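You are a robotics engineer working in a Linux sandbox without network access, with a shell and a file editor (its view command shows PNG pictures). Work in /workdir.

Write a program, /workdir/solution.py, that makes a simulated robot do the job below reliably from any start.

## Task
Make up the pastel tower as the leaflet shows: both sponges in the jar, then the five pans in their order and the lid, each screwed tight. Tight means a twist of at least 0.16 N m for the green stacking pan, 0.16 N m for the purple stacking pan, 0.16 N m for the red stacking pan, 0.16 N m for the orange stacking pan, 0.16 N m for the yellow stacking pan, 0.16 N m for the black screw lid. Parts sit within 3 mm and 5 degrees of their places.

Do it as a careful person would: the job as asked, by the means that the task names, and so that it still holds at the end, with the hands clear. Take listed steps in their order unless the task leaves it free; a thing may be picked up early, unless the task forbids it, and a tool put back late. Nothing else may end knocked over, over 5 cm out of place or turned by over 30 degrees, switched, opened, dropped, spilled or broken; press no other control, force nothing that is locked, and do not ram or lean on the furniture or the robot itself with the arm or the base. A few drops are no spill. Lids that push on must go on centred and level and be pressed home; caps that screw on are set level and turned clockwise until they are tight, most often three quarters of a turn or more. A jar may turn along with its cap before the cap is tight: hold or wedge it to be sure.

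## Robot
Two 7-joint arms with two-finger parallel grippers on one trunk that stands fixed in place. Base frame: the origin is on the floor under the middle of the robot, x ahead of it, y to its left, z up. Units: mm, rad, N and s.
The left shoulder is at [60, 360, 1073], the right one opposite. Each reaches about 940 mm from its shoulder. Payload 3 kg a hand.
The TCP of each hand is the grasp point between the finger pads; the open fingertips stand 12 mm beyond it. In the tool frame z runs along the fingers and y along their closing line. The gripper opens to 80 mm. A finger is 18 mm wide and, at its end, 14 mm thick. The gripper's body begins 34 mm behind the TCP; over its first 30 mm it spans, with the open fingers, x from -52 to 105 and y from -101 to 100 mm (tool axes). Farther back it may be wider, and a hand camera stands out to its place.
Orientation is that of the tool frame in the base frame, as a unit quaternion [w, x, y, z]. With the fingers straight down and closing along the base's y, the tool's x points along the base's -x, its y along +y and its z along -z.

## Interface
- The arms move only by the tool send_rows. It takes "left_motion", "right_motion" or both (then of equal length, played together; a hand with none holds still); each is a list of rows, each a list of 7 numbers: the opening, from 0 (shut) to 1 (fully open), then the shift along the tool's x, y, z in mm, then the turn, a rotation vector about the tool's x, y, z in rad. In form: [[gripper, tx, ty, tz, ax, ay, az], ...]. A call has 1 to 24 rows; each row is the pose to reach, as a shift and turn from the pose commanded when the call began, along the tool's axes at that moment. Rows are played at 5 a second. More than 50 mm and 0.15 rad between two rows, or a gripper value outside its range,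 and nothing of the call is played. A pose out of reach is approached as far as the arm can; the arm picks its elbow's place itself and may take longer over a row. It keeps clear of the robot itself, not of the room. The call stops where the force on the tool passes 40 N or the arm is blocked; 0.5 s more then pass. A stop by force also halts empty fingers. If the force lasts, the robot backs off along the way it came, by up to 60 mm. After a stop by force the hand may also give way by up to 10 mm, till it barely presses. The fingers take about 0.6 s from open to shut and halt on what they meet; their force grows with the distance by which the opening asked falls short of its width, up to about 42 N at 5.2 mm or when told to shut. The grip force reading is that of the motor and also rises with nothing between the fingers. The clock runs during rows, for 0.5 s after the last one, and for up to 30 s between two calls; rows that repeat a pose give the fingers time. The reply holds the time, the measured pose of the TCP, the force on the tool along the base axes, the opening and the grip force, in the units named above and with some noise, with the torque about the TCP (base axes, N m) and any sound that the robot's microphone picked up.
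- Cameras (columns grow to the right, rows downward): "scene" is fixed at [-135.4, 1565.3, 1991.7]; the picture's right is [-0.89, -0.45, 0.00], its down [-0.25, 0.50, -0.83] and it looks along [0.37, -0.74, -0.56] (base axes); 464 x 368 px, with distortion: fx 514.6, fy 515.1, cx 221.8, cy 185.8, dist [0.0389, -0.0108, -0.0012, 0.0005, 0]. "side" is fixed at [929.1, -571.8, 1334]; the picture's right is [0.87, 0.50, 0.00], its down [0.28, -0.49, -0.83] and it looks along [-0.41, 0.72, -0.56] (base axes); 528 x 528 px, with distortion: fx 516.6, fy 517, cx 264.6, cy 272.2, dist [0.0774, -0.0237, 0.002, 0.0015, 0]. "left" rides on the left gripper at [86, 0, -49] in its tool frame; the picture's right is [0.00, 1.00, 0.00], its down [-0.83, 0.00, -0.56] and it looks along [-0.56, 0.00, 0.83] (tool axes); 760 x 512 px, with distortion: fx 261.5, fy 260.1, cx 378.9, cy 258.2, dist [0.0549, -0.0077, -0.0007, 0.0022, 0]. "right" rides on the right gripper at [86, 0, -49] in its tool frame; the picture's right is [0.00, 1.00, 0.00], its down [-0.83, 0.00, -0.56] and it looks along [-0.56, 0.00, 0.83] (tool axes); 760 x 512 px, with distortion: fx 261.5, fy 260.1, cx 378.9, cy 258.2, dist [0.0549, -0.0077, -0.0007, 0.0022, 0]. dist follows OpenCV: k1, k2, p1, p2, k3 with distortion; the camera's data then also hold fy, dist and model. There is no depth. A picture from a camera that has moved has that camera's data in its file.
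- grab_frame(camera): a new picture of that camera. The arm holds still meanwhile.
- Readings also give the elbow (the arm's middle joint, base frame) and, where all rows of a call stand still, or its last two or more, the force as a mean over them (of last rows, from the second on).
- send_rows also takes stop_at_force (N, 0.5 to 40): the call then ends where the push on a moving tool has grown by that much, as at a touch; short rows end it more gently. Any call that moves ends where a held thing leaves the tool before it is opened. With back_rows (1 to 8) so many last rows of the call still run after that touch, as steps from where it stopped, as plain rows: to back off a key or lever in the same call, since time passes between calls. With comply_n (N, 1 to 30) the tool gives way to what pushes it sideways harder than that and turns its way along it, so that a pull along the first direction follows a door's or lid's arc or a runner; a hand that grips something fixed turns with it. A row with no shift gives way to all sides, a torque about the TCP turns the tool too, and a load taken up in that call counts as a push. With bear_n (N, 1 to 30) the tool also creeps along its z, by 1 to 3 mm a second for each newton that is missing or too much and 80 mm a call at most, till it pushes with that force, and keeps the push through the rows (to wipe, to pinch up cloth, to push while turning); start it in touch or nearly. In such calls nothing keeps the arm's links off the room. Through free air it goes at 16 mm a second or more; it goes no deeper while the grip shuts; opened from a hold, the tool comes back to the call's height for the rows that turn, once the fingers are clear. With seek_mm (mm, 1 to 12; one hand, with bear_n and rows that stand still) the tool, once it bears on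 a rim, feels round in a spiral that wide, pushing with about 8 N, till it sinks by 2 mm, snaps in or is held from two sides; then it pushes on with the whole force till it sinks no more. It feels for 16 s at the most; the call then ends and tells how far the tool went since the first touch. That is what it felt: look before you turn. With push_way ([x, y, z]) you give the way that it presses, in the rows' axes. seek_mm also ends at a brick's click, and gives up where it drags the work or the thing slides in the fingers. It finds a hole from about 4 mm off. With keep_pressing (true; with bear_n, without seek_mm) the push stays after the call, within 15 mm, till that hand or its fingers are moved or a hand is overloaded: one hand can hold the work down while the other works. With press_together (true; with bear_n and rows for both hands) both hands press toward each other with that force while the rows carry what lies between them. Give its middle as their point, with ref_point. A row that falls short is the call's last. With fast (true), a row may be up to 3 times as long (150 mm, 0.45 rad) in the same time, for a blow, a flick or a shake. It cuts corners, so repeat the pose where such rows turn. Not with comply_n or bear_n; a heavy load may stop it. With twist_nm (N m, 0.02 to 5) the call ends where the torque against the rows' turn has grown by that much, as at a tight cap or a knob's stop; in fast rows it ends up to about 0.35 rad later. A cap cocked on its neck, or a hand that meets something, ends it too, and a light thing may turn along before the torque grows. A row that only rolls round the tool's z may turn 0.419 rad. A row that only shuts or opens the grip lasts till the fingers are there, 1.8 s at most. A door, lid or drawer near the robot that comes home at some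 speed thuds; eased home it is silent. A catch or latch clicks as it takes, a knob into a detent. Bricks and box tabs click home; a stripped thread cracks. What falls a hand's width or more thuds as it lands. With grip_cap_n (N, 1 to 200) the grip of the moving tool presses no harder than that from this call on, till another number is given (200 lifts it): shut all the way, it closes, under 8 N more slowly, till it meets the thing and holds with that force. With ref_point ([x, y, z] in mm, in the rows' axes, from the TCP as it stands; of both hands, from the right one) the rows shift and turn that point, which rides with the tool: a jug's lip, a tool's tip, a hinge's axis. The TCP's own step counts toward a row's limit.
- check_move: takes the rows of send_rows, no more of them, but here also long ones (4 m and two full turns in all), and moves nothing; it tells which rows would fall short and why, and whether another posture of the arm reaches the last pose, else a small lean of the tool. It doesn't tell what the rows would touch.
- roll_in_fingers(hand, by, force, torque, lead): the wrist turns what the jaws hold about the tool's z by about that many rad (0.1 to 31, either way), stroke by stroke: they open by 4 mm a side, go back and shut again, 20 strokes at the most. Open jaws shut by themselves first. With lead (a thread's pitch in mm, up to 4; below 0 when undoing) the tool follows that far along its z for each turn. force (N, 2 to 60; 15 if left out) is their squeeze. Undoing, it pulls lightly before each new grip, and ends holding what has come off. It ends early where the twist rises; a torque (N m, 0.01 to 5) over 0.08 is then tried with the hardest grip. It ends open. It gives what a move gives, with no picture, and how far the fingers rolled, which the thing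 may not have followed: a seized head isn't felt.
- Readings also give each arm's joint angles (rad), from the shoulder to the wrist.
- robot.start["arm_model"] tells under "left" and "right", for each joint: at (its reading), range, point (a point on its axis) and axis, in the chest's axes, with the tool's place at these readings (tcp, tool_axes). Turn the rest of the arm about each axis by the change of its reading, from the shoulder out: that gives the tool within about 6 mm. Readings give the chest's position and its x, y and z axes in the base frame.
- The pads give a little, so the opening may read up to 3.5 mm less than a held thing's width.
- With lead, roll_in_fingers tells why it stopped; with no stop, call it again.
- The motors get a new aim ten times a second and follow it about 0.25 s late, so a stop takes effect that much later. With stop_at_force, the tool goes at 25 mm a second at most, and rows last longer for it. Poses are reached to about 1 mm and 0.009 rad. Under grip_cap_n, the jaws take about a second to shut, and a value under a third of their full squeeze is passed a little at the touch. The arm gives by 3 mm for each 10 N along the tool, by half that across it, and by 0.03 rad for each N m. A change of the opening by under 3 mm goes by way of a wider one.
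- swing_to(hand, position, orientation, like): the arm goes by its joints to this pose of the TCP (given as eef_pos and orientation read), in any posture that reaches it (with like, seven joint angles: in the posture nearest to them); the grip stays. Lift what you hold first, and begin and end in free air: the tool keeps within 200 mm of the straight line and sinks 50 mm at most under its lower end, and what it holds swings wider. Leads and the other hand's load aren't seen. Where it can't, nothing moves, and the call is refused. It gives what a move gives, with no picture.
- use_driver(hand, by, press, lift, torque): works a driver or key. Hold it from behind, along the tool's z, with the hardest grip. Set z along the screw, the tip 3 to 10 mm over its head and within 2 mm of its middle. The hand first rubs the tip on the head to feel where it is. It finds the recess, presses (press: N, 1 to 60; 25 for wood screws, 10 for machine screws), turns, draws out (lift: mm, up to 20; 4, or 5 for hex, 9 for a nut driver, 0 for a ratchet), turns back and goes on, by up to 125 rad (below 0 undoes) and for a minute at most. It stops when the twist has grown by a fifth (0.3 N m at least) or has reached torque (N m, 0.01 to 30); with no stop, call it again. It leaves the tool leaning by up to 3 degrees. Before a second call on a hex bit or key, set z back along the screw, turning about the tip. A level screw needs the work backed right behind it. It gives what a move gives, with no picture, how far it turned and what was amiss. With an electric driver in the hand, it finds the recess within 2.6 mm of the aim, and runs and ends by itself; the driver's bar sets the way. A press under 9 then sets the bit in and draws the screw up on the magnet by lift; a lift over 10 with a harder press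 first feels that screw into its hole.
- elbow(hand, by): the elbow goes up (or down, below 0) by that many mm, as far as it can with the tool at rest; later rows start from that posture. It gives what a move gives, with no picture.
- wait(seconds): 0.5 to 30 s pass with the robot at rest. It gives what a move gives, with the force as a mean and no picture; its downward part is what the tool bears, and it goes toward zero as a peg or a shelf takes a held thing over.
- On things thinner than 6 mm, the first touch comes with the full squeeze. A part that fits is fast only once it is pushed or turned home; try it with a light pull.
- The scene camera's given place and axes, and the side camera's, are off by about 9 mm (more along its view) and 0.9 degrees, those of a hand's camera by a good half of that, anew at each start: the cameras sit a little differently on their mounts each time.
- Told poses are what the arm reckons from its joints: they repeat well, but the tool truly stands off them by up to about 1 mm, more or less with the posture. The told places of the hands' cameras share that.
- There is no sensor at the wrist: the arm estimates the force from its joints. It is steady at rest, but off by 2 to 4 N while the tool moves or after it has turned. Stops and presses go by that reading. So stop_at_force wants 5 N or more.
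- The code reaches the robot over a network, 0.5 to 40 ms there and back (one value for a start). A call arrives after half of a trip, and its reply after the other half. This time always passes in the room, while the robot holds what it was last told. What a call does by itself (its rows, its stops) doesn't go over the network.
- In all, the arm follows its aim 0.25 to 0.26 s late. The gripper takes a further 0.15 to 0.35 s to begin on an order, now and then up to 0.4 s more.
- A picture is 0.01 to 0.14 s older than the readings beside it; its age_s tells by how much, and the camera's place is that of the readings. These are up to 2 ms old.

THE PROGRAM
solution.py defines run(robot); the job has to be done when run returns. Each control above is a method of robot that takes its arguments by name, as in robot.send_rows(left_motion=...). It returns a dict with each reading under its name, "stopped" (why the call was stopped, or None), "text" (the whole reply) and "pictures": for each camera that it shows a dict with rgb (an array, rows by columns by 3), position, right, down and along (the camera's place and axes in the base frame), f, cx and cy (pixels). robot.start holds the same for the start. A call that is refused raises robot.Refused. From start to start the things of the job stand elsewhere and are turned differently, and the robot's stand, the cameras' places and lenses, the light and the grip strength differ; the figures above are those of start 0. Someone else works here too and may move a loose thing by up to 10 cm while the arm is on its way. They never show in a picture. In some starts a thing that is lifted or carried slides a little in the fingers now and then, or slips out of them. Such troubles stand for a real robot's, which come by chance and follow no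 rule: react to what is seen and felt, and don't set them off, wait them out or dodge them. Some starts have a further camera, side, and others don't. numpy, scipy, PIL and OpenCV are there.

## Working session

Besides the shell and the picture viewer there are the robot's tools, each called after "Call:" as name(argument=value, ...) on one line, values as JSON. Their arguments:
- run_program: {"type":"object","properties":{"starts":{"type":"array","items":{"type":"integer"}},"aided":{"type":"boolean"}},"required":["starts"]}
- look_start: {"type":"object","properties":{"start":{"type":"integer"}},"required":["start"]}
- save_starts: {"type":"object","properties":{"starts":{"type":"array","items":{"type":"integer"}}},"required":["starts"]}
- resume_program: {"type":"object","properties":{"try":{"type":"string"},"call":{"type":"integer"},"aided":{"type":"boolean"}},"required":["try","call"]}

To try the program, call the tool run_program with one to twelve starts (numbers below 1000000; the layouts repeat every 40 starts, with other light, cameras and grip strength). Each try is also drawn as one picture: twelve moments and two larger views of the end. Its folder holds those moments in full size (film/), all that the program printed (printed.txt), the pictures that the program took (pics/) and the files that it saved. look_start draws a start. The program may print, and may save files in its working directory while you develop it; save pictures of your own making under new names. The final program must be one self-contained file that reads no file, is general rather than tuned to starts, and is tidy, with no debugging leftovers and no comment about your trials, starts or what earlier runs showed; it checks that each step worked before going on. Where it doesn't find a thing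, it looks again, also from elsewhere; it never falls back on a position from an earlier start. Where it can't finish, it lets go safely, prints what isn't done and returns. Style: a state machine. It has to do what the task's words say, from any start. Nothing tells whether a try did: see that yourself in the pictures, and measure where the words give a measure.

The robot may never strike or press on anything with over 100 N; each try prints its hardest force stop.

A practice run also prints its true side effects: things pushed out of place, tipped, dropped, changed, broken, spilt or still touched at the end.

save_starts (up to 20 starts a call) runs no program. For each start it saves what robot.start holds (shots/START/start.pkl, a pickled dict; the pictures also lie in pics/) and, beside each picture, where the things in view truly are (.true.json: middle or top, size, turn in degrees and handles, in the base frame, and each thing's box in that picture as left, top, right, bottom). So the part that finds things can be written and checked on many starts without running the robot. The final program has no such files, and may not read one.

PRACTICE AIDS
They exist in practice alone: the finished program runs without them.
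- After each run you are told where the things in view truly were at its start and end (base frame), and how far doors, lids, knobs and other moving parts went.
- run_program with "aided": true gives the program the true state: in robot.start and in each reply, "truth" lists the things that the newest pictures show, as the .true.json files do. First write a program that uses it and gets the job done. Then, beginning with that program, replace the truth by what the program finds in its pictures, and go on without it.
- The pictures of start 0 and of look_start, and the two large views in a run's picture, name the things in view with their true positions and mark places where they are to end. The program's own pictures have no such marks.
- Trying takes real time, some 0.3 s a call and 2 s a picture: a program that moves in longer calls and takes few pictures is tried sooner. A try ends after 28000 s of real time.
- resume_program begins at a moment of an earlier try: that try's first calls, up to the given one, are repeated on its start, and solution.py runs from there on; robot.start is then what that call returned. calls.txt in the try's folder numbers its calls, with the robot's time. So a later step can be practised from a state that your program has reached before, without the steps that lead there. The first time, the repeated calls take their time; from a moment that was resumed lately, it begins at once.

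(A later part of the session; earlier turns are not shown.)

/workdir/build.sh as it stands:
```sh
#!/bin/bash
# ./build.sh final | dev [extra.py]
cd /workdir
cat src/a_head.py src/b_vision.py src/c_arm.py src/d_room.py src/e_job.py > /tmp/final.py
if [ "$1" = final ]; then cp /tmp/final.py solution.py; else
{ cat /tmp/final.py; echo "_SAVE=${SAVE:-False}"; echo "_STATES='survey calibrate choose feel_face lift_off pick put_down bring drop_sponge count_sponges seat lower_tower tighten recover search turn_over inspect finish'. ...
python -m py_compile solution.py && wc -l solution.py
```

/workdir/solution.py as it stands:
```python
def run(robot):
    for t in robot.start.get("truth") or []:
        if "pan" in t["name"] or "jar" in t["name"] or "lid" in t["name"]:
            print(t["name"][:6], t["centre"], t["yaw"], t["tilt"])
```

Call:
resume_program(try="028_start5029", call=314, aided=true)

```text
start 5029: the program ran to its end; ended at 541 s after 0 calls; force stops 0; side effects: tower yellow is still touched; picture: runs/033_start5029/film.png
truly, at the start (base frame, mm): sponge jar middle [588.0, -218.0, 757.0], turned 73.0 degrees; round tinting sponge middle [514.0, 14.0, 747.0], turned -25.0 degrees; round tinting sponge middle [723.0, -269.0, 747.0], turned -3.0 degrees; green stacking pan middle [752.0, -355.0, 750.0], turned 80.0 degrees; purple stacking pan middle [492.0, 115.0, 750.0], turned -17.0 degrees; red stacking pan middle [607.0, -306.0, 750.0], turned 142.0 degrees; orange stacking pan middle [630.0, 45.0, 750.0], turned -41.0 degrees; yellow stacking pan middle [732.0, 19.0, 750.0], turned 24.0 degrees; black screw lid middle [617.0, -122.0, 746.0], turned 48.0 degrees; small petal middle [492.0, 250.0, 772.0], turned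 0.0 degrees; crepe leaf middle [614.0, 265.0, 770.0], turned 0.0 degrees; small petal middle [492.0, 300.0, 772.0], turned 0.0 degrees; petal drying bar middle [588.0, 300.0, 750.0], turned -90.0 degrees; crepe leaf middle [614.0, 335.0, 770.0], turned 0.0 degrees; small petal middle [492.0, 350.0, 772.0], turned 0.0 degrees; petal drying bar middle [478.0, 350.0, 750.0], turned -90.0 degrees
truly, at the end (base frame, mm): sponge jar middle [491.0, -54.0, 757.0], turned -176.0 degrees; green stacking pan middle [491.0, -54.0, 778.0], turned -167.0 degrees; purple stacking pan middle [491.0, -54.0, 792.0], turned -101.0 degrees; red stacking pan middle [491.0, -54.0, 806.0], turned -162.0 degrees; orange stacking pan middle [491.0, -54.0, 820.0], turned 145.0 degrees; yellow stacking pan middle [492.0, -55.0, 891.0], turned 24.0 degrees; black screw lid middle [617.0, -122.0, 746.0], turned 48.0 degrees; small petal middle [492.0, 250.0, 772.0], turned 0.0 degrees; crepe leaf middle [614.0, 265.0, 770.0], turned 0.0 degrees; small petal middle [492.0, 300.0, 772.0], turned 0.0 degrees; petal drying bar middle [588.0, 300.0, 750.0], turned -90.0 degrees; small petal middle [492.0, 350.0, 772.0], turned 0.0 degrees; crepe leaf middle [614.0, 335.0, 770.0], turned 0.0 degrees; leaflet middle [917.0, -80.0, 873.0], turned -85.0 degrees; petal drying bar middle [478.0, 350.0, 750.0], turned -90.0 degrees
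sponge [491.0, -54.0, 757.0] -176.0 0
green  [491.0, -54.0, 778.0] -167.0 0
purple [491.0, -54.0, 792.0] -101.0 0
red st [491.0, -54.0, 806.0] -162.0 0
orange [491.0, -54.0, 820.0] 145.0 0
yellow [492.0, -55.0, 891.0] 24.0 0
black  [617.0, -122.0, 746.0] 48.0 0
```

Call:
resume_program(try="028_start5029", call=364, aided=true)

```text
start 5029: the program ran to its end; ended at 628 s after 0 calls; force stops 0; side effects: tower lid is still touched; picture: runs/034_start5029/film.png
truly, at the start (base frame, mm): sponge jar middle [588.0, -218.0, 757.0], turned 73.0 degrees; round tinting sponge middle [514.0, 14.0, 747.0], turned -25.0 degrees; round tinting sponge middle [723.0, -269.0, 747.0], turned -3.0 degrees; green stacking pan middle [752.0, -355.0, 750.0], turned 80.0 degrees; purple stacking pan middle [492.0, 115.0, 750.0], turned -17.0 degrees; red stacking pan middle [607.0, -306.0, 750.0], turned 142.0 degrees; orange stacking pan middle [630.0, 45.0, 750.0], turned -41.0 degrees; yellow stacking pan middle [732.0, 19.0, 750.0], turned 24.0 degrees; black screw lid middle [617.0, -122.0, 746.0], turned 48.0 degrees; small petal middle [492.0, 250.0, 772.0], turned 0.0 degrees; crepe leaf middle [614.0, 265.0, 770.0], turned 0.0 degrees; small petal middle [492.0, 300.0, 772.0], turned 0.0 degrees; petal drying bar middle [588.0, 300.0, 750.0], turned -90.0 degrees; crepe leaf middle [614.0, 335.0, 770.0], turned 0.0 degrees; small petal middle [492.0, 350.0, 772.0], turned 0.0 degrees; petal drying bar middle [478.0, 350.0, 750.0], turned -90.0 degrees
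truly, at the end (base frame, mm): sponge jar middle [492.0, -57.0, 757.0], turned -1.0 degrees; green stacking pan middle [492.0, -57.0, 778.0], turned 8.0 degrees; purple stacking pan middle [492.0, -57.0, 792.0], turned 73.0 degrees; red stacking pan middle [492.0, -57.0, 806.0], turned 12.0 degrees; orange stacking pan middle [492.0, -57.0, 820.0], turned -41.0 degrees; yellow stacking pan middle [492.0, -57.0, 835.0], turned -152.0 degrees; black screw lid middle [493.0, -58.0, 903.0], turned 48.0 degrees; small petal middle [492.0, 450.0, 772.0], turned 0.0 degrees; small petal middle [492.0, 400.0, 772.0], turned 0.0 degrees; small petal middle [492.0, 350.0, 772.0], turned 0.0 degrees; small petal middle [492.0, 300.0, 772.0], turned 0.0 degrees; petal drying bar middle [478.0, 350.0, 750.0], turned -90.0 degrees; small petal middle [492.0, 250.0, 772.0], turned 0.0 degrees; crepe leaf middle [614.0, 335.0, 770.0], turned 0.0 degrees; large flower centre middle [598.0, 420.0, 751.0], turned -90.0 degrees; flower stand middle [613.0, 600.0, 816.0], turned -90.0 degrees
sponge [492.0, -57.0, 757.0] -1.0 0
green  [492.0, -57.0, 778.0] 8.0 0
purple [492.0, -57.0, 792.0] 73.0 0
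red st [492.0, -57.0, 806.0] 12.0 0
orange [492.0, -57.0, 820.0] -41.0 0
yellow [492.0, -57.0, 835.0] -152.0 0
black  [493.0, -58.0, 903.0] 48.0 0
```

```bash
cd /workdir && ./build.sh final && md5sum solution.py solution_final_028.py && wc -l solution.py && python3 -m py_compile solution.py && echo ok
```

```text
1413 solution.py
ce782e2c9234d8256e94ca84a9217f88  solution.py
ce782e2c9234d8256e94ca84a9217f88  solution_final_028.py
1413 solution.py
ok
```

Call:
run_program(starts=[6001,6004,6007,6010,6013,6016,6021,6024,6028,6031,6034,6037], aided=false)

```text
start 6001: the program ran to its end; ended at 700 s after 391 calls; force stops 0; side effects: none; picture: runs/035_start6001/film.png
truly, at the start (base frame, mm): sponge jar middle [679.0, -218.0, 757.0], turned 150.0 degrees; round tinting sponge middle [629.0, 7.0, 747.0], turned -113.0 degrees; round tinting sponge middle [773.0, -190.0, 747.0], turned -108.0 degrees; green stacking pan middle [677.0, -81.0, 750.0], turned 2.0 degrees; purple stacking pan middle [727.0, 155.0, 750.0], turned 44.0 degrees; red stacking pan middle [560.0, 183.0, 750.0], turned -142.0 degrees; orange stacking pan middle [762.0, -68.0, 750.0], turned -169.0 degrees; yellow stacking pan middle [758.0, 48.0, 750.0], turned 162.0 degrees; black screw lid middle [576.0, -124.0, 746.0], turned 70.0 degrees; small petal middle [592.0, 400.0, 772.0], turned 0.0 degrees; crepe leaf middle [714.0, 415.0, 770.0], turned 0.0 degrees; small petal middle [592.0, 450.0, 772.0], turned 0.0 degrees; petal drying bar middle [688.0, 450.0, 750.0], turned -90.0 degrees; crepe leaf middle [714.0, 485.0, 770.0], turned 0.0 degrees; small petal middle [592.0, 500.0, 772.0], turned 0.0 degrees; petal drying bar middle [578.0, 500.0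, 750.0], turned -90.0 degrees
truly, at the end (base frame, mm): sponge jar middle [577.0, 33.0, 757.0], turned 55.0 degrees; round tinting sponge middle [577.0, 32.0, 765.0], turned 153.0 degrees; round tinting sponge middle [577.0, 33.0, 751.0], turned 158.0 degrees; green stacking pan middle [577.0, 33.0, 778.0], turned -90.0 degrees; purple stacking pan middle [577.0, 33.0, 792.0], turned 94.0 degrees; red stacking pan middle [577.0, 33.0, 806.0], turned 75.0 degrees; orange stacking pan middle [577.0, 33.0, 820.0], turned -145.0 degrees; yellow stacking pan middle [577.0, 33.0, 834.0], turned -53.0 degrees; black screw lid middle [577.0, 33.0, 845.0], turned 15.0 degrees; small petal middle [592.0, 450.0, 772.0], turned 0.0 degrees; small petal middle [592.0, 400.0, 772.0], turned 0.0 degrees; small petal middle [592.0, 500.0, 772.0], turned 0.0 degrees; small petal middle [592.0, 550.0, 772.0], turned 0.0 degrees; petal drying bar middle [578.0, 500.0, 750.0], turned -90.0 degrees; small petal middle [592.0, 600.0, 772.0], turned 0.0 degrees; crepe leaf middle [714.0, 415.0, 770.0], turned 0.0 degrees
The tower is made up.

start 6004: the program ran to its end; ended at 858 s after 482 calls; force stops 0; side effects: none; picture: runs/035_start6004/film.png
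truly, at the start (base frame, mm): sponge jar middle [704.0, 274.0, 757.0], turned -95.0 degrees; round tinting sponge middle [514.0, -189.0, 747.0], turned 86.0 degrees; round tinting sponge middle [498.0, 5.0, 747.0], turned -29.0 degrees; green stacking pan middle [737.0, -60.0, 750.0], turned -71.0 degrees; purple stacking pan middle [538.0, -86.0, 750.0], turned -66.0 degrees; red stacking pan middle [523.0, -272.0, 750.0], turned 136.0 degrees; orange stacking pan middle [607.0, 10.0, 750.0], turned 10.0 degrees; yellow stacking pan middle [656.0, 103.0, 750.0], turned 25.0 degrees; black screw lid middle [725.0, -164.0, 746.0], turned -6.0 degrees; small petal middle [492.0, 350.0, 772.0], turned 0.0 degrees; small petal middle [492.0, 400.0, 772.0], turned 0.0 degrees; crepe leaf middle [614.0, 365.0, 770.0], turned 0.0 degrees; small petal middle [492.0, 450.0, 772.0], turned 0.0 degrees; crepe leaf middle [614.0, 435.0, 770.0], turned 0.0 degrees; petal drying bar middle [588.0, 400.0, 750.0], turned -90.0 degrees; small petal middle [492.0, 500.0, 772.0], turned 0.0 degrees
truly, at the end (base frame, mm): sponge jar middle [537.0, 99.0, 757.0], turned -152.0 degrees; round tinting sponge middle [537.0, 97.0, 765.0], turned 28.0 degrees; round tinting sponge middle [537.0, 99.0, 751.0], turned -85.0 degrees; green stacking pan middle [537.0, 99.0, 778.0], turned -24.0 degrees; purple stacking pan middle [537.0, 99.0, 792.0], turned 5.0 degrees; red stacking pan middle [537.0, 99.0, 806.0], turned -30.0 degrees; orange stacking pan middle [537.0, 99.0, 820.0], turned -35.0 degrees; yellow stacking pan middle [537.0, 99.0, 834.0], turned 139.0 degrees; black screw lid middle [537.0, 99.0, 845.0], turned -48.0 degrees; small petal middle [492.0, 450.0, 772.0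], turned 0.0 degrees; small petal middle [492.0, 400.0, 772.0], turned 0.0 degrees; small petal middle [492.0, 500.0, 772.0], turned 0.0 degrees; small petal middle [492.0, 350.0, 772.0], turned 0.0 degrees; small petal middle [492.0, 550.0, 772.0], turned 0.0 degrees; petal drying bar middle [478.0, 450.0, 750.0], turned -90.0 degrees; crepe leaf middle [614.0, 435.0, 770.0], turned 0.0 degrees
Setback in put_down: stopped in row 9 (left hand): the held thing left the tool; the commanded pose is now the measured one
Setback in bring: stopped in row 5 (left hand): the held thing left the tool; the commanded pose is now the measured one
Setback in bring: stopped in row 11 (right hand): the held thing left the tool; the commanded pose is now the measured one
The tower is made up.

start 6007: the program ran to its end; ended at 749 s after 430 calls; force stops 0; side effects: none; picture: runs/035_start6007/film.png
truly, at the start (base frame, mm): sponge jar middle [652.0, -29.0, 757.0], turned -151.0 degrees; round tinting sponge middle [550.0, -52.0, 747.0], turned -62.0 degrees; round tinting sponge middle [410.0, -121.0, 747.0], turned -51.0 degrees; green stacking pan middle [557.0, -165.0, 750.0], turned -52.0 degrees; purple stacking pan middle [520.0, 249.0, 750.0], turned -140.0 degrees; red stacking pan middle [401.0, -16.0, 750.0], turned -112.0 degrees; orange stacking pan middle [518.0, 50.0, 750.0], turned 31.0 degrees; yellow stacking pan middle [669.0, 101.0, 750.0], turned 174.0 degrees; black screw lid middle [652.0, -177.0, 746.0], turned -76.0 degrees; crepe leaf middle [564.0, 415.0, 770.0], turned 0.0 degrees; small petal middle [442.0, 400.0, 772.0], turned 0.0 degrees; small petal middle [442.0, 450.0, 772.0], turned 0.0 degrees; crepe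 leaf middle [564.0, 485.0, 770.0], turned 0.0 degrees; petal drying bar middle [538.0, 450.0, 750.0], turned -90.0 degrees; small petal middle [442.0, 500.0, 772.0], turned 0.0 degrees; petal drying bar middle [428.0, 500.0, 750.0], turned -90.0 degrees
truly, at the end (base frame, mm): sponge jar middle [615.0, -44.0, 757.0], turned 150.0 degrees; round tinting sponge middle [616.0, -44.0, 765.0], turned -121.0 degrees; round tinting sponge middle [616.0, -44.0, 751.0], turned -109.0 degrees; green stacking pan middle [615.0, -44.0, 778.0], turned -107.0 degrees; purple stacking pan middle [615.0, -44.0, 792.0], turned -143.0 degrees; red stacking pan middle [615.0, -44.0, 806.0], turned 85.0 degrees; orange stacking pan middle [615.0, -44.0, 820.0], turned -5.0 degrees; yellow stacking pan middle [615.0, -44.0, 834.0], turned -47.0 degrees; black screw lid middle [615.0, -44.0, 845.0], turned -130.0 degrees; small petal middle [442.0, 450.0, 772.0], turned 0.0 degrees; small petal middle [442.0, 400.0, 772.0], turned 0.0 degrees; small petal middle [442.0, 500.0, 772.0], turned 0.0 degrees; small petal middle [442.0, 550.0, 772.0], turned 0.0 degrees; petal drying bar middle [428.0, 500.0, 750.0], turned -90.0 degrees; small petal middle [442.0, 600.0, 772.0], turned 0.0 degrees; crepe leaf middle [564.0, 415.0, 770.0], turned 0.0 degrees
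The tower is made up.

start 6010: the program ran to its end; ended at 991 s after 564 calls; force stops 0; side effects: none; picture: runs/035_start6010/film.png
truly, at the start (base frame, mm): sponge jar middle [690.0, -133.0, 757.0], turned -93.0 degrees; round tinting sponge middle [548.0, 7.0, 747.0], turned -137.0 degrees; round tinting sponge middle [400.0, -191.0, 747.0], turned 57.0 degrees; green stacking pan middle [639.0, -335.0, 750.0], turned -26.0 degrees; purple stacking pan middle [509.0, -113.0, 750.0], turned 26.0 degrees; red stacking pan middle [430.0, 37.0, 750.0], turned 92.0 degrees; orange stacking pan middle [540.0, 194.0, 750.0], turned -39.0 degrees; yellow stacking pan middle [711.0, 78.0, 750.0], turned 49.0 degrees; black screw lid middle [600.0, -190.0, 746.0], turned 57.0 degrees; crepe leaf middle [564.0, 315.0, 770.0], turned 0.0 degrees; small petal middle [442.0, 300.0, 772.0], turned 0.0 degrees; small petal middle [442.0, 350.0, 772.0], turned 0.0 degrees; petal drying bar middle [538.0, 350.0, 750.0], turned -90.0 degrees; crepe leaf middle [564.0, 385.0, 770.0], turned 0.0 degrees; small petal middle [442.0, 400.0, 772.0], turned 0.0 degrees; petal drying bar middle [428.0, 400.0, 750.0], turned -90.0 degrees
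truly, at the end (base frame, mm): sponge jar middle [637.0, -58.0, 757.0], turned -112.0 degrees; round tinting sponge middle [637.0, -58.0, 765.0], turned -140.0 degrees; round tinting sponge middle [637.0, -57.0, 751.0], turned 54.0 degrees; green stacking pan middle [637.0, -58.0, 778.0], turned -27.0 degrees; purple stacking pan middle [637.0, -58.0, 792.0], turned -168.0 degrees; red stacking pan middle [637.0, -58.0, 806.0], turned 22.0 degrees; orange stacking pan middle [637.0, -58.0, 820.0], turned 65.0 degrees; yellow stacking pan middle [637.0, -58.0, 834.0], turned -170.0 degrees; black screw lid middle [637.0, -58.0, 845.0], turned -1.0 degrees; small petal middle [442.0, 450.0, 772.0], turned 0.0 degrees; small petal middle [442.0, 500.0, 772.0], turned 0.0 degrees; small petal middle [442.0, 400.0, 772.0], turned 0.0 degrees; small petal middle [442.0, 350.0, 772.0], turned 0.0 degrees; petal drying bar middle [428.0, 400.0, 750.0], turned -90.0 degrees; small petal middle [442.0, 300.0, 772.0], turned 0.0 degrees; crepe leaf middle [564.0, 385.0, 770.0], turned 0.0 degrees
Setback in put_down: stopped in row 7 (right hand): the held thing left the tool; the commanded pose is now the measured one
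Setback in put_down: stopped in row 9 (right hand): the held thing left the tool; the commanded pose is now the measured one
The green pan does not sit true in the fingers; it is taken afresh.
Setback in bring: stopped in row 7 (left hand): the held thing left the tool; the commanded pose is now the measured one
The red pan does not sit true in the fingers; it is taken afresh.
The tower is made up.

start 6013: the program ran to its end; ended at 753 s after 425 calls; force stops 0; side effects: none; picture: runs/035_start6013/film.png
truly, at the start (base frame, mm): sponge jar middle [532.0, -59.0, 757.0], turned 76.0 degrees; round tinting sponge middle [472.0, -185.0, 747.0], turned 149.0 degrees; round tinting sponge middle [506.0, 205.0, 747.0], turned 68.0 degrees; green stacking pan middle [736.0, -156.0, 750.0], turned -103.0 degrees; purple stacking pan middle [688.0, 27.0, 750.0], turned 164.0 degrees; red stacking pan middle [642.0, -88.0, 750.0], turned -73.0 degrees; orange stacking pan middle [723.0, 248.0, 750.0], turned 127.0 degrees; yellow stacking pan middle [589.0, 278.0, 750.0], turned -41.0 degrees; black screw lid middle [570.0, 69.0, 746.0], turned 174.0 degrees; small petal middle [492.0, 450.0, 772.0], turned 0.0 degrees; crepe leaf middle [614.0, 465.0, 770.0], turned 0.0 degrees; small petal middle [492.0, 500.0, 772.0], turned 0.0 degrees; petal drying bar middle [588.0, 500.0, 750.0], turned -90.0 degrees; crepe leaf middle [614.0, 535.0, 770.0], turned 0.0 degrees; small petal middle [492.0, 550.0, 772.0], turned 0.0 degrees; petal drying bar middle [478.0, 550.0, 750.0], turned -90.0 degrees
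truly, at the end (base frame, mm): sponge jar middle [494.0, -69.0, 757.0], turned -15.0 degrees; round tinting sponge middle [494.0, -68.0, 765.0], turned 58.0 degrees; round tinting sponge middle [495.0, -68.0, 751.0], turned -23.0 degrees; green stacking pan middle [494.0, -69.0, 778.0], turned -121.0 degrees; purple stacking pan middle [494.0, -69.0, 792.0], turned 128.0 degrees; red stacking pan middle [494.0, -69.0, 806.0], turned 70.0 degrees; orange stacking pan middle [494.0, -69.0, 820.0], turned 26.0 degrees; yellow stacking pan middle [494.0, -69.0, 834.0], turned 34.0 degrees; black screw lid middle [494.0, -69.0, 845.0], turned 66.0 degrees; small petal middle [492.0, 450.0, 772.0], turned 0.0 degrees; small petal middle [492.0, 500.0, 772.0], turned 0.0 degrees; small petal middle [492.0, 550.0, 772.0], turned 0.0 degrees; small petal middle [492.0, 600.0, 772.0], turned 0.0 degrees; petal drying bar middle [478.0, 550.0, 750.0], turned -90.0 degrees; crepe leaf middle [614.0, 465.0, 770.0], turned 0.0 degrees; small petal middle [492.0, 650.0, 772.0], turned 0.0 degrees
The tower is made up.

start 6016: the program ran to its end; ended at 1239 s after 701 calls; force stops 0; side effects: none; picture: runs/035_start6016/film.png
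truly, at the start (base frame, mm): sponge jar middle [483.0, -123.0, 757.0], turned -115.0 degrees; round tinting sponge middle [468.0, -15.0, 747.0], turned -169.0 degrees; round tinting sponge middle [576.0, -304.0, 747.0], turned -91.0 degrees; green stacking pan middle [591.0, -148.0, 750.0], turned -53.0 degrees; purple stacking pan middle [686.0, -43.0, 750.0], turned 103.0 degrees; red stacking pan middle [580.0, -10.0, 750.0], turned 92.0 degrees; orange stacking pan middle [723.0, 197.0, 750.0], turned -31.0 degrees; yellow stacking pan middle [636.0, 137.0, 750.0], turned 87.0 degrees; black screw lid middle [751.0, -181.0, 746.0], turned -155.0 degrees; crepe leaf middle [614.0, 365.0, 770.0], turned 0.0 degrees; small petal middle [492.0, 350.0, 772.0], turned 0.0 degrees; crepe leaf middle [614.0, 435.0, 770.0], turned 0.0 degrees; leaflet middle [921.0, 46.0, 873.0], turned -90.0 degrees; petal drying bar middle [588.0, 400.0, 750.0], turned -90.0 degrees; small petal middle [492.0, 400.0, 772.0], turned 0.0 degrees; small petal middle [492.0, 450.0, 772.0], turned 0.0 degrees
truly, at the end (base frame, mm): sponge jar middle [522.0, 97.0, 757.0], turned -163.0 degrees; round tinting sponge middle [522.0, 98.0, 765.0], turned 143.0 degrees; round tinting sponge middle [522.0, 98.0, 751.0], turned -139.0 degrees; green stacking pan middle [522.0, 97.0, 778.0], turned -96.0 degrees; purple stacking pan middle [522.0, 97.0, 792.0], turned -175.0 degrees; red stacking pan middle [522.0, 97.0, 806.0], turned -68.0 degrees; orange stacking pan middle [522.0, 97.0, 820.0], turned -66.0 degrees; yellow stacking pan middle [522.0, 97.0, 834.0], turned -149.0 degrees; black screw lid middle [522.0, 97.0, 845.0], turned 117.0 degrees; small petal middle [492.0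, 450.0, 772.0], turned 0.0 degrees; small petal middle [492.0, 400.0, 772.0], turned 0.0 degrees; small petal middle [492.0, 500.0, 772.0], turned 0.0 degrees; small petal middle [492.0, 350.0, 772.0], turned 0.0 degrees; small petal middle [492.0, 550.0, 772.0], turned 0.0 degrees; petal drying bar middle [478.0, 450.0, 750.0], turned -90.0 degrees; crepe leaf middle [614.0, 435.0, 770.0], turned 0.0 degrees
Setback in pick: the jar is not where it was
Setback in pick: the jar is not where it was
Setback in pick: the jar is not where it was
Setback in pick: the jar is not where it was
Setback in pick: the jar is not where it was
Setback in pick: the jar is not where it was
Setback in pick: the jar is not where it was
Setback in pick: the jar is not where it was
Setback in pick: the jar is not where it was
Setback in pick: the jar is not where it was
Setback in pick: the jar is not where it was
Setback in pick: the jar is not where it was
The tower is made up.

start 6021: the program ran to its end; ended at 773 s after 438 calls; force stops 0; side effects: none; picture: runs/035_start6021/film.png
truly, at the start (base frame, mm): sponge jar middle [780.0, -122.0, 757.0], turned -169.0 degrees; round tinting sponge middle [554.0, -189.0, 747.0], turned 19.0 degrees; round tinting sponge middle [544.0, 15.0, 747.0], turned -105.0 degrees; green stacking pan middle [608.0, -322.0, 750.0], turned -127.0 degrees; purple stacking pan middle [615.0, -97.0, 750.0], turned -21.0 degrees; red stacking pan middle [667.0, -200.0, 750.0], turned -121.0 degrees; orange stacking pan middle [783.0, -29.0, 750.0], turned 20.0 degrees; yellow stacking pan middle [685.0, 209.0, 750.0], turned 137.0 degrees; black screw lid middle [754.0, -224.0, 746.0], turned 12.0 degrees; small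 petal middle [542.0, 300.0, 772.0], turned 0.0 degrees; crepe leaf middle [664.0, 315.0, 770.0], turned 0.0 degrees; small petal middle [542.0, 350.0, 772.0], turned 0.0 degrees; petal drying bar middle [638.0, 350.0, 750.0], turned -90.0 degrees; small petal middle [542.0, 400.0, 772.0], turned 0.0 degrees; crepe leaf middle [664.0, 385.0, 770.0], turned 0.0 degrees; petal drying bar middle [528.0, 400.0, 750.0], turned -90.0 degrees
truly, at the end (base frame, mm): sponge jar middle [640.0, 58.0, 757.0], turned 33.0 degrees; round tinting sponge middle [642.0, 59.0, 751.0], turned -130.0 degrees; round tinting sponge middle [640.0, 57.0, 765.0], turned 98.0 degrees; green stacking pan middle [640.0, 58.0, 778.0], turned 83.0 degrees; purple stacking pan middle [640.0, 58.0, 792.0], turned -45.0 degrees; red stacking pan middle [640.0, 58.0, 806.0], turned -15.0 degrees; orange stacking pan middle [640.0, 58.0, 820.0], turned -104.0 degrees; yellow stacking pan middle [640.0, 58.0, 834.0], turned -50.0 degrees; black screw lid middle [640.0, 58.0, 845.0], turned -140.0 degrees; small petal middle [542.0, 450.0, 772.0], turned 0.0 degrees; small petal middle [542.0, 500.0, 772.0], turned 0.0 degrees; small petal middle [542.0, 400.0, 772.0], turned 0.0 degrees; small petal middle [542.0, 350.0, 772.0], turned 0.0 degrees; petal drying bar middle [528.0, 400.0, 750.0], turned -90.0 degrees; small petal middle [542.0, 300.0, 772.0], turned 0.0 degrees; crepe leaf middle [664.0, 385.0, 770.0], turned 0.0 degrees
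The lid does not sit true in the fingers; it is taken afresh.
The lid does not sit true in the fingers; it is taken afresh.
The tower is made up.

start 6024: the program ran to its end; ended at 707 s after 409 calls; force stops 0; side effects: none; picture: runs/035_start6024/film.png
truly, at the start (base frame, mm): sponge jar middle [519.0, -49.0, 757.0], turned 78.0 degrees; round tinting sponge middle [501.0, 40.0, 747.0], turned -59.0 degrees; round tinting sponge middle [408.0, -155.0, 747.0], turned -67.0 degrees; green stacking pan middle [628.0, 58.0, 750.0], turned -74.0 degrees; purple stacking pan middle [418.0, -72.0, 750.0], turned -142.0 degrees; red stacking pan middle [605.0, -140.0, 750.0], turned -61.0 degrees; orange stacking pan middle [626.0, 164.0, 750.0], turned -175.0 degrees; yellow stacking pan middle [627.0, -51.0, 750.0], turned 24.0 degrees; black screw lid middle [732.0, -221.0, 746.0], turned -50.0 degrees; crepe leaf middle [564.0, 415.0, 770.0], turned 0.0 degrees; small petal middle [442.0, 400.0, 772.0], turned 0.0 degrees; leaflet middle [802.0, 54.0, 873.0], turned -97.0 degrees; small petal middle [442.0, 450.0, 772.0], turned 0.0 degrees; crepe leaf middle [564.0, 485.0, 770.0], turned 0.0 degrees; petal drying bar middle [538.0, 450.0, 750.0], turned -90.0 degrees; small petal middle [442.0, 500.0, 772.0], turned 0.0 degrees
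truly, at the end (base frame, mm): sponge jar middle [518.0, -58.0, 757.0], turned -47.0 degrees; round tinting sponge middle [519.0, -57.0, 751.0], turned 177.0 degrees; round tinting sponge middle [518.0, -56.0, 765.0], turned 168.0 degrees; green stacking pan middle [518.0, -58.0, 778.0], turned 161.0 degrees; purple stacking pan middle [518.0, -58.0, 792.0], turned -94.0 degrees; red stacking pan middle [518.0, -58.0, 806.0], turned -110.0 degrees; orange stacking pan middle [518.0, -58.0, 820.0], turned 145.0 degrees; yellow stacking pan middle [518.0, -58.0, 834.0], turned -63.0 degrees; black screw lid middle [518.0, -58.0, 845.0], turned -44.0 degrees; small petal middle [442.0, 450.0, 772.0], turned 0.0 degrees; small petal middle [442.0, 500.0, 772.0], turned 0.0 degrees; small petal middle [442.0, 400.0, 772.0], turned 0.0 degrees; small petal middle [442.0, 550.0, 772.0], turned 0.0 degrees; petal drying bar middle [428.0, 500.0, 750.0], turned -90.0 degrees; small petal middle [442.0, 600.0, 772.0], turned 0.0 degrees; crepe leaf middle [564.0, 485.0, 770.0], turned 0.0 degrees
The yellow pan does not sit true in the fingers; it is taken afresh.
The tower is made up.

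start 6028: the program ran to its end; ended at 684 s after 392 calls; force stops 0; side effects: none; picture: runs/035_start6028/film.png
truly, at the start (base frame, mm): sponge jar middle [494.0, -40.0, 757.0], turned 131.0 degrees; round tinting sponge middle [449.0, -138.0, 747.0], turned 163.0 degrees; round tinting sponge middle [584.0, -106.0, 747.0], turned 22.0 degrees; green stacking pan middle [496.0, -240.0, 750.0], turned -30.0 degrees; purple stacking pan middle [535.0, 259.0, 750.0], turned 75.0 degrees; red stacking pan middle [599.0, -202.0, 750.0], turned 159.0 degrees; orange stacking pan middle [416.0, 96.0, 750.0], turned 49.0 degrees; yellow stacking pan middle [609.0, 42.0, 750.0], turned 121.0 degrees; black screw lid middle [671.0, -97.0, 746.0], turned -90.0 degrees; small petal middle [442.0, 400.0, 772.0], turned 0.0 degrees; crepe leaf middle [564.0, 415.0, 770.0], turned 0.0 degrees; small petal middle [442.0, 450.0, 772.0], turned 0.0 degrees; petal drying bar middle [538.0, 450.0, 750.0], turned -90.0 degrees; crepe leaf middle [564.0, 485.0, 770.0], turned 0.0 degrees; small petal middle [442.0, 500.0, 772.0], turned 0.0 degrees; leaflet middle [848.0, 96.0, 873.0], turned -93.0 degrees
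truly, at the end (base frame, mm): sponge jar middle [496.0, -46.0, 757.0], turned -41.0 degrees; round tinting sponge middle [496.0, -48.0, 751.0], turned -10.0 degrees; round tinting sponge middle [496.0, -48.0, 765.0], turned -155.0 degrees; green stacking pan middle [496.0, -46.0, 778.0], turned 164.0 degrees; purple stacking pan middle [496.0, -46.0, 792.0], turned 36.0 degrees; red stacking pan middle [496.0, -46.0, 806.0], turned -19.0 degrees; orange stacking pan middle [496.0, -46.0, 820.0], turned -1.0 degrees; yellow stacking pan middle [496.0, -46.0, 834.0], turned -110.0 degrees; black screw lid middle [496.0, -46.0, 845.0], turned -77.0 degrees; small petal middle [442.0, 450.0, 772.0], turned 0.0 degrees; small petal middle [442.0, 400.0, 772.0], turned 0.0 degrees; small petal middle [442.0, 500.0, 772.0], turned 0.0 degrees; small petal middle [442.0, 550.0, 772.0], turned 0.0 degrees; petal drying bar middle [428.0, 500.0, 750.0], turned -90.0 degrees; small petal middle [442.0, 600.0, 772.0], turned 0.0 degrees; crepe leaf middle [564.0, 415.0, 770.0], turned 0.0 degrees
The tower is made up.

start 6031: the program ran to its end; ended at 722 s after 421 calls; force stops 0; side effects: none; picture: runs/035_start6031/film.png
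truly, at the start (base frame, mm): sponge jar middle [758.0, 38.0, 757.0], turned 4.0 degrees; round tinting sponge middle [713.0, 134.0, 747.0], turned 5.0 degrees; round tinting sponge middle [567.0, -219.0, 747.0], turned -24.0 degrees; green stacking pan middle [535.0, 60.0, 750.0], turned -34.0 degrees; purple stacking pan middle [506.0, -122.0, 750.0], turned 76.0 degrees; red stacking pan middle [649.0, 27.0, 750.0], turned 125.0 degrees; orange stacking pan middle [551.0, 266.0, 750.0], turned -118.0 degrees; yellow stacking pan middle [619.0, -80.0, 750.0], turned -173.0 degrees; black screw lid middle [684.0, -173.0, 746.0], turned 101.0 degrees; crepe leaf middle [614.0, 415.0, 770.0], turned 0.0 degrees; small petal middle [492.0, 400.0, 772.0], turned 0.0 degrees; crepe leaf middle [614.0, 485.0, 770.0], turned 0.0 degrees; petal drying bar middle [588.0, 450.0, 750.0], turned -90.0 degrees; small petal middle [492.0, 450.0, 772.0], turned 0.0 degrees; small petal middle [492.0, 500.0, 772.0], turned 0.0 degrees; leaflet middle [937.0, -9.0, 873.0], turned -82.0 degrees
truly, at the end (base frame, mm): sponge jar middle [624.0, 145.0, 757.0], turned -126.0 degrees; round tinting sponge middle [625.0, 147.0, 765.0], turned -127.0 degrees; round tinting sponge middle [624.0, 147.0, 751.0], turned -155.0 degrees; green stacking pan middle [624.0, 145.0, 778.0], turned -158.0 degrees; purple stacking pan middle [624.0, 145.0, 792.0], turned 100.0 degrees; red stacking pan middle [624.0, 145.0, 806.0], turned -48.0 degrees; orange stacking pan middle [624.0, 145.0, 820.0], turned -155.0 degrees; yellow stacking pan middle [624.0, 145.0, 834.0], turned -57.0 degrees; black screw lid middle [624.0, 145.0, 845.0], turned -15.0 degrees; small petal middle [492.0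, 450.0, 772.0], turned 0.0 degrees; small petal middle [492.0, 400.0, 772.0], turned 0.0 degrees; small petal middle [492.0, 500.0, 772.0], turned 0.0 degrees; small petal middle [492.0, 550.0, 772.0], turned 0.0 degrees; petal drying bar middle [478.0, 500.0, 750.0], turned -90.0 degrees; small petal middle [492.0, 600.0, 772.0], turned 0.0 degrees; crepe leaf middle [614.0, 415.0, 770.0], turned 0.0 degrees
The purple pan does not sit true in the fingers; it is taken afresh.
The orange pan does not sit true in the fingers; it is taken afresh.
The tower is made up.

start 6034: the program ran to its end; ended at 1077 s after 632 calls; force stops 0; side effects: none; picture: runs/035_start6034/film.png
truly, at the start (base frame, mm): sponge jar middle [694.0, 121.0, 757.0], turned -172.0 degrees; round tinting sponge middle [701.0, -202.0, 747.0], turned 39.0 degrees; round tinting sponge middle [607.0, -78.0, 747.0], turned -137.0 degrees; green stacking pan middle [618.0, -278.0, 750.0], turned 147.0 degrees; purple stacking pan middle [583.0, 63.0, 750.0], turned 161.0 degrees; red stacking pan middle [475.0, -213.0, 750.0], turned 112.0 degrees; orange stacking pan middle [539.0, 145.0, 750.0], turned -7.0 degrees; yellow stacking pan middle [624.0, 226.0, 750.0], turned 142.0 degrees; black screw lid middle [709.0, -281.0, 746.0], turned -68.0 degrees; small petal middle [492.0, 350.0, 772.0], turned 0.0 degrees; small petal middle [492.0, 400.0, 772.0], turned 0.0 degrees; crepe leaf middle [614.0, 365.0, 770.0], turned 0.0 degrees; small petal middle [492.0, 450.0, 772.0], turned 0.0 degrees; petal drying bar middle [588.0, 400.0, 750.0], turned -90.0 degrees; crepe leaf middle [614.0, 435.0, 770.0], turned 0.0 degrees; petal drying bar middle [478.0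, 450.0, 750.0], turned -90.0 degrees
truly, at the end (base frame, mm): sponge jar middle [691.0, -52.0, 757.0], turned 159.0 degrees; round tinting sponge middle [690.0, -51.0, 765.0], turned 8.0 degrees; round tinting sponge middle [690.0, -52.0, 751.0], turned -169.0 degrees; green stacking pan middle [691.0, -52.0, 778.0], turned 108.0 degrees; purple stacking pan middle [691.0, -52.0, 792.0], turned 51.0 degrees; red stacking pan middle [691.0, -52.0, 806.0], turned -13.0 degrees; orange stacking pan middle [691.0, -52.0, 820.0], turned -16.0 degrees; yellow stacking pan middle [691.0, -52.0, 834.0], turned -42.0 degrees; black screw lid middle [691.0, -52.0, 845.0], turned -14.0 degrees; small petal middle [492.0, 450.0, 772.0], turned 0.0 degrees; small petal middle [492.0, 500.0, 772.0], turned 0.0 degrees; small petal middle [492.0, 400.0, 772.0], turned 0.0 degrees; small petal middle [492.0, 550.0, 772.0], turned 0.0 degrees; small petal middle [492.0, 350.0, 772.0], turned 0.0 degrees; petal drying bar middle [478.0, 450.0, 750.0], turned -90.0 degrees; crepe leaf middle [614.0, 435.0, 770.0], turned 0.0 degrees
The green pan does not sit true in the fingers; it is taken afresh.
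The green pan does not sit true in the fingers; it is taken afresh.
Setback in bring: stopped in row 13 (left hand): the held thing left the tool; the commanded pose is now the measured one
The red pan does not sit true in the fingers; it is taken afresh.
Setback in bring: stopped in row 12 (right hand): the held thing left the tool; the commanded pose is now the measured one
Setback in bring: stopped in row 7 (left hand): the held thing left the tool; the commanded pose is now the measured one
Setback in bring: stopped in row 13 (right hand): the held thing left the tool; the commanded pose is now the measured one
The tower is made up.

start 6037: the program ran to its end; ended at 716 s after 398 calls; force stops 0; side effects: none; picture: runs/035_start6037/film.png
truly, at the start (base frame, mm): sponge jar middle [700.0, -114.0, 757.0], turned 163.0 degrees; round tinting sponge middle [503.0, 131.0, 747.0], turned -128.0 degrees; round tinting sponge middle [482.0, -116.0, 747.0], turned -3.0 degrees; green stacking pan middle [730.0, -218.0, 750.0], turned 14.0 degrees; purple stacking pan middle [750.0, 280.0, 750.0], turned 12.0 degrees; red stacking pan middle [582.0, -152.0, 750.0], turned 1.0 degrees; orange stacking pan middle [799.0, 111.0, 750.0], turned -10.0 degrees; yellow stacking pan middle [694.0, 1.0, 750.0], turned 172.0 degrees; black screw lid middle [539.0, 3.0, 746.0], turned 72.0 degrees; small petal middle [542.0, 400.0, 772.0], turned 0.0 degrees; crepe leaf middle [664.0, 415.0, 770.0], turned 0.0 degrees; small petal middle [542.0, 450.0, 772.0], turned 0.0 degrees; petal drying bar middle [638.0, 450.0, 750.0], turned -90.0 degrees; crepe leaf middle [664.0, 485.0, 770.0], turned 0.0 degrees; small petal middle [542.0, 500.0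, 772.0], turned 0.0 degrees; petal drying bar middle [528.0, 500.0, 750.0], turned -90.0 degrees
truly, at the end (base frame, mm): sponge jar middle [615.0, 125.0, 757.0], turned 62.0 degrees; round tinting sponge middle [616.0, 124.0, 751.0], turned 132.0 degrees; round tinting sponge middle [615.0, 126.0, 765.0], turned -103.0 degrees; green stacking pan middle [615.0, 125.0, 778.0], turned 43.0 degrees; purple stacking pan middle [615.0, 125.0, 792.0], turned 43.0 degrees; red stacking pan middle [615.0, 125.0, 806.0], turned -174.0 degrees; orange stacking pan middle [615.0, 125.0, 820.0], turned -57.0 degrees; yellow stacking pan middle [615.0, 125.0, 834.0], turned -74.0 degrees; black screw lid middle [615.0, 125.0, 845.0], turned -16.0 degrees; small petal middle [542.0, 450.0, 772.0], turned 0.0 degrees; small petal middle [542.0, 500.0, 772.0], turned 0.0 degrees; small petal middle [542.0, 400.0, 772.0], turned 0.0 degrees; small petal middle [542.0, 550.0, 772.0], turned 0.0 degrees; petal drying bar middle [528.0, 500.0, 750.0], turned -90.0 degrees; small petal middle [542.0, 600.0, 772.0], turned 0.0 degrees; crepe leaf middle [664.0, 485.0, 770.0], turned 0.0 degrees
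The tower is made up.
```

```bash
cd /workdir && ls runs/035_start6016 && ls runs/035_start6016/pics | wc -l && ls runs/035_start6016/pics | head -100 | tr '\n' ' ' && head -c 3000 runs/035_start6016/calls.txt
```

```text
calls.txt
film
film.png
pics
printed.txt
solution.py
334
000_left.json 000_left.png 000_right.json 000_right.png 000_scene.json 000_scene.png 000_side.json 000_side.png 004_left.json 004_left.png 007_left.json 007_left.png 009_left.json 009_left.png 012_left.json 012_left.png 017_right.json 017_right.png 020_right.json 020_right.png 022_right.json 022_right.png 025_right.json 025_right.png 029_right.json 029_right.png 033_right.json 033_right.png 035_right.json 035_right.png 042_left.json 042_left.png 046_left.json 046_left.png 048_left.json 048_left.png 055_right.json 055_right.png 061_right.json 061_right.png 064_right.json 064_right.png 066_right.json 066_right.png 068_right.json 068_right.png 073_left.json 073_left.png 075_left.json 075_left.png 078_left.json 078_left.png 080_left.json 080_left.png 085_right.json 085_right.png 091_right.json 091_right.png 093_right.json 093_right.png 096_right.json 096_right.png 098_right.json 098_right.png 102_left.json 102_left.png 105_left.json 105_left.png 107_left.json 107_left.png 109_left.json 109_left.png 114_right.json 114_right.png 120_right.json 120_right.png 122_right.json 122_right.png 124_right.json 124_right.png 126_right.json 126_right.png 131_left.json 131_left.png 133_left.json 133_left.png 135_left.json 135_left.png 137_left.json 137_left.png 142_right.json 142_right.png 147_right.json 147_right.png 150_right.json 150_right.png 152_right.json 152_right.png 154_right.json 154_right.png 1 1.6 s swing_to
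2 2.8 s swing_to
3 4.1 s send_rows
4 4.1 s grab_frame
5 6.1 s send_rows
6 6.1 s grab_frame
7 8.8 s send_rows
8 8.9 s grab_frame
9 11.4 s send_rows
10 11.4 s grab_frame
11 20.4 s swing_to
12 22.5 s swing_to
13 23.8 s send_rows
14 23.8 s grab_frame
15 25.8 s send_rows
16 25.8 s grab_frame
17 28.6 s send_rows
18 28.6 s grab_frame
19 31.1 s send_rows
20 31.1 s grab_frame
21 56.7 s swing_to
22 58.3 s send_rows
23 58.3 s grab_frame
24 59.0 s send_rows
25 62.4 s send_rows
26 62.4 s grab_frame
27 66.1 s send_rows
28 66.2 s grab_frame
29 68.7 s send_rows
30 71.0 s swing_to
31 74.2 s swing_to
32 75.7 s send_rows
33 75.7 s grab_frame
34 76.5 s send_rows
35 79.8 s send_rows
36 79.8 s grab_frame
37 83.6 s send_rows
38 83.6 s grab_frame
39 86.4 s send_rows
40 89.5 s swing_to
41 91.7 s swing_to
42 93.2 s send_rows
43 93.2 s grab_frame
44 95.9 s send_rows
45 97.0 s send_rows
46 98.9 s swing_to
47 100.7 s send_rows
48 100.7 s grab_frame
49 102.7 s send_rows
50 102.7 s grab_frame
51 105.5 s send_rows
52 105.5 s grab_frame
53 108.0 s send_rows
54 108.1 s grab_frame
55 109.6 s swing_to
56 111.5 s swing_to
57 112.8 s send_rows
58 112.8 s grab_frame
59 114.8 s send_rows
60 114.8 s grab_frame
61 117.5 s send_rows
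62 117.6 s grab_frame
63 120.1 s send_rows
64 120.2 s grab_frame
65 135.7 s swing_to
66 137.8 s swing_to
67 139.3 s send_rows
68 139.3 s grab_frame
69 141.9 s send_rows
70 143.1 s send_rows
71 144.9 s swing_to
72 146.2 s send_rows
73 146.2 s grab_frame
74 148.2 s send_rows
75 148.2 s grab_frame
76 151.0 s send_rows
77 151.0 s grab_frame
78 153.5 s send_rows
79 153.6 s grab_frame
80 155.0 s swing_to
81 156.6 s swing_to
82 158.4 s send_rows
83 158.4 s grab_frame
84 160.4 s send_rows
85 160.4 s grab_frame
86 163.1 s send_rows
87 163.1 s grab_frame
88 165.7 s send_rows
89 165.7 s grab_frame
90 181.4 s swing_to
91 183.5 s swing_to
92 185.0 s send_rows
93 185.1 s grab_frame
94 187.7 s send_rows
95 188.8 s send_rows
96 190.7 s swing_to
97 192.5 s send_rows
98 192.5 s grab_frame
99 194.5 s send_rows
100 194.5 s grab_frame
101 197.2 s send_rows
102 197.2 s grab_frame
103 199.8 s send_rows
104 199.8 s grab_frame
105 201.6 s swing_to
106 203.4 s swing_to
107 204.8 s send_rows
108 204.8 s grab_frame
109 206.8 s send_rows
110 206.8 s grab_frame
111 209.5 s send_rows
112 209.5 s grab_frame
113 212.1 s send_rows
114 212.1 s grab_frame
115 228.3 s swing_to
116 230.4 s swing_to
117 232.0 s send_rows
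118 232.0 s grab_frame
119 234.6 s send_rows
120 235.8 s send_rows
121 237.6 s swing_to
122 239.4 s send_rows
123 239.5 s grab_frame
124 241.4 s send_rows
125 241.4 s grab_frame
126 244.2 s send_rows
127 244.2 s grab_frame
128 246.8 s send_rows
129 246.8 s grab_frame
130 248.4 s swing_to
131 250.5 s swing_to
132 252.4 s send_rows
133 252.4 s grab_frame
134 254.4 s send_rows
135 254.4 s grab_frame
136 257.2 s send_rows
137 257.2 s grab_frame
138 259.8 s send_rows
139 259.8 s grab_frame
140 272.6 s swing_to
141 274.7 s swing_to
142 276.2 s send_rows
143 276.3 s grab_
```

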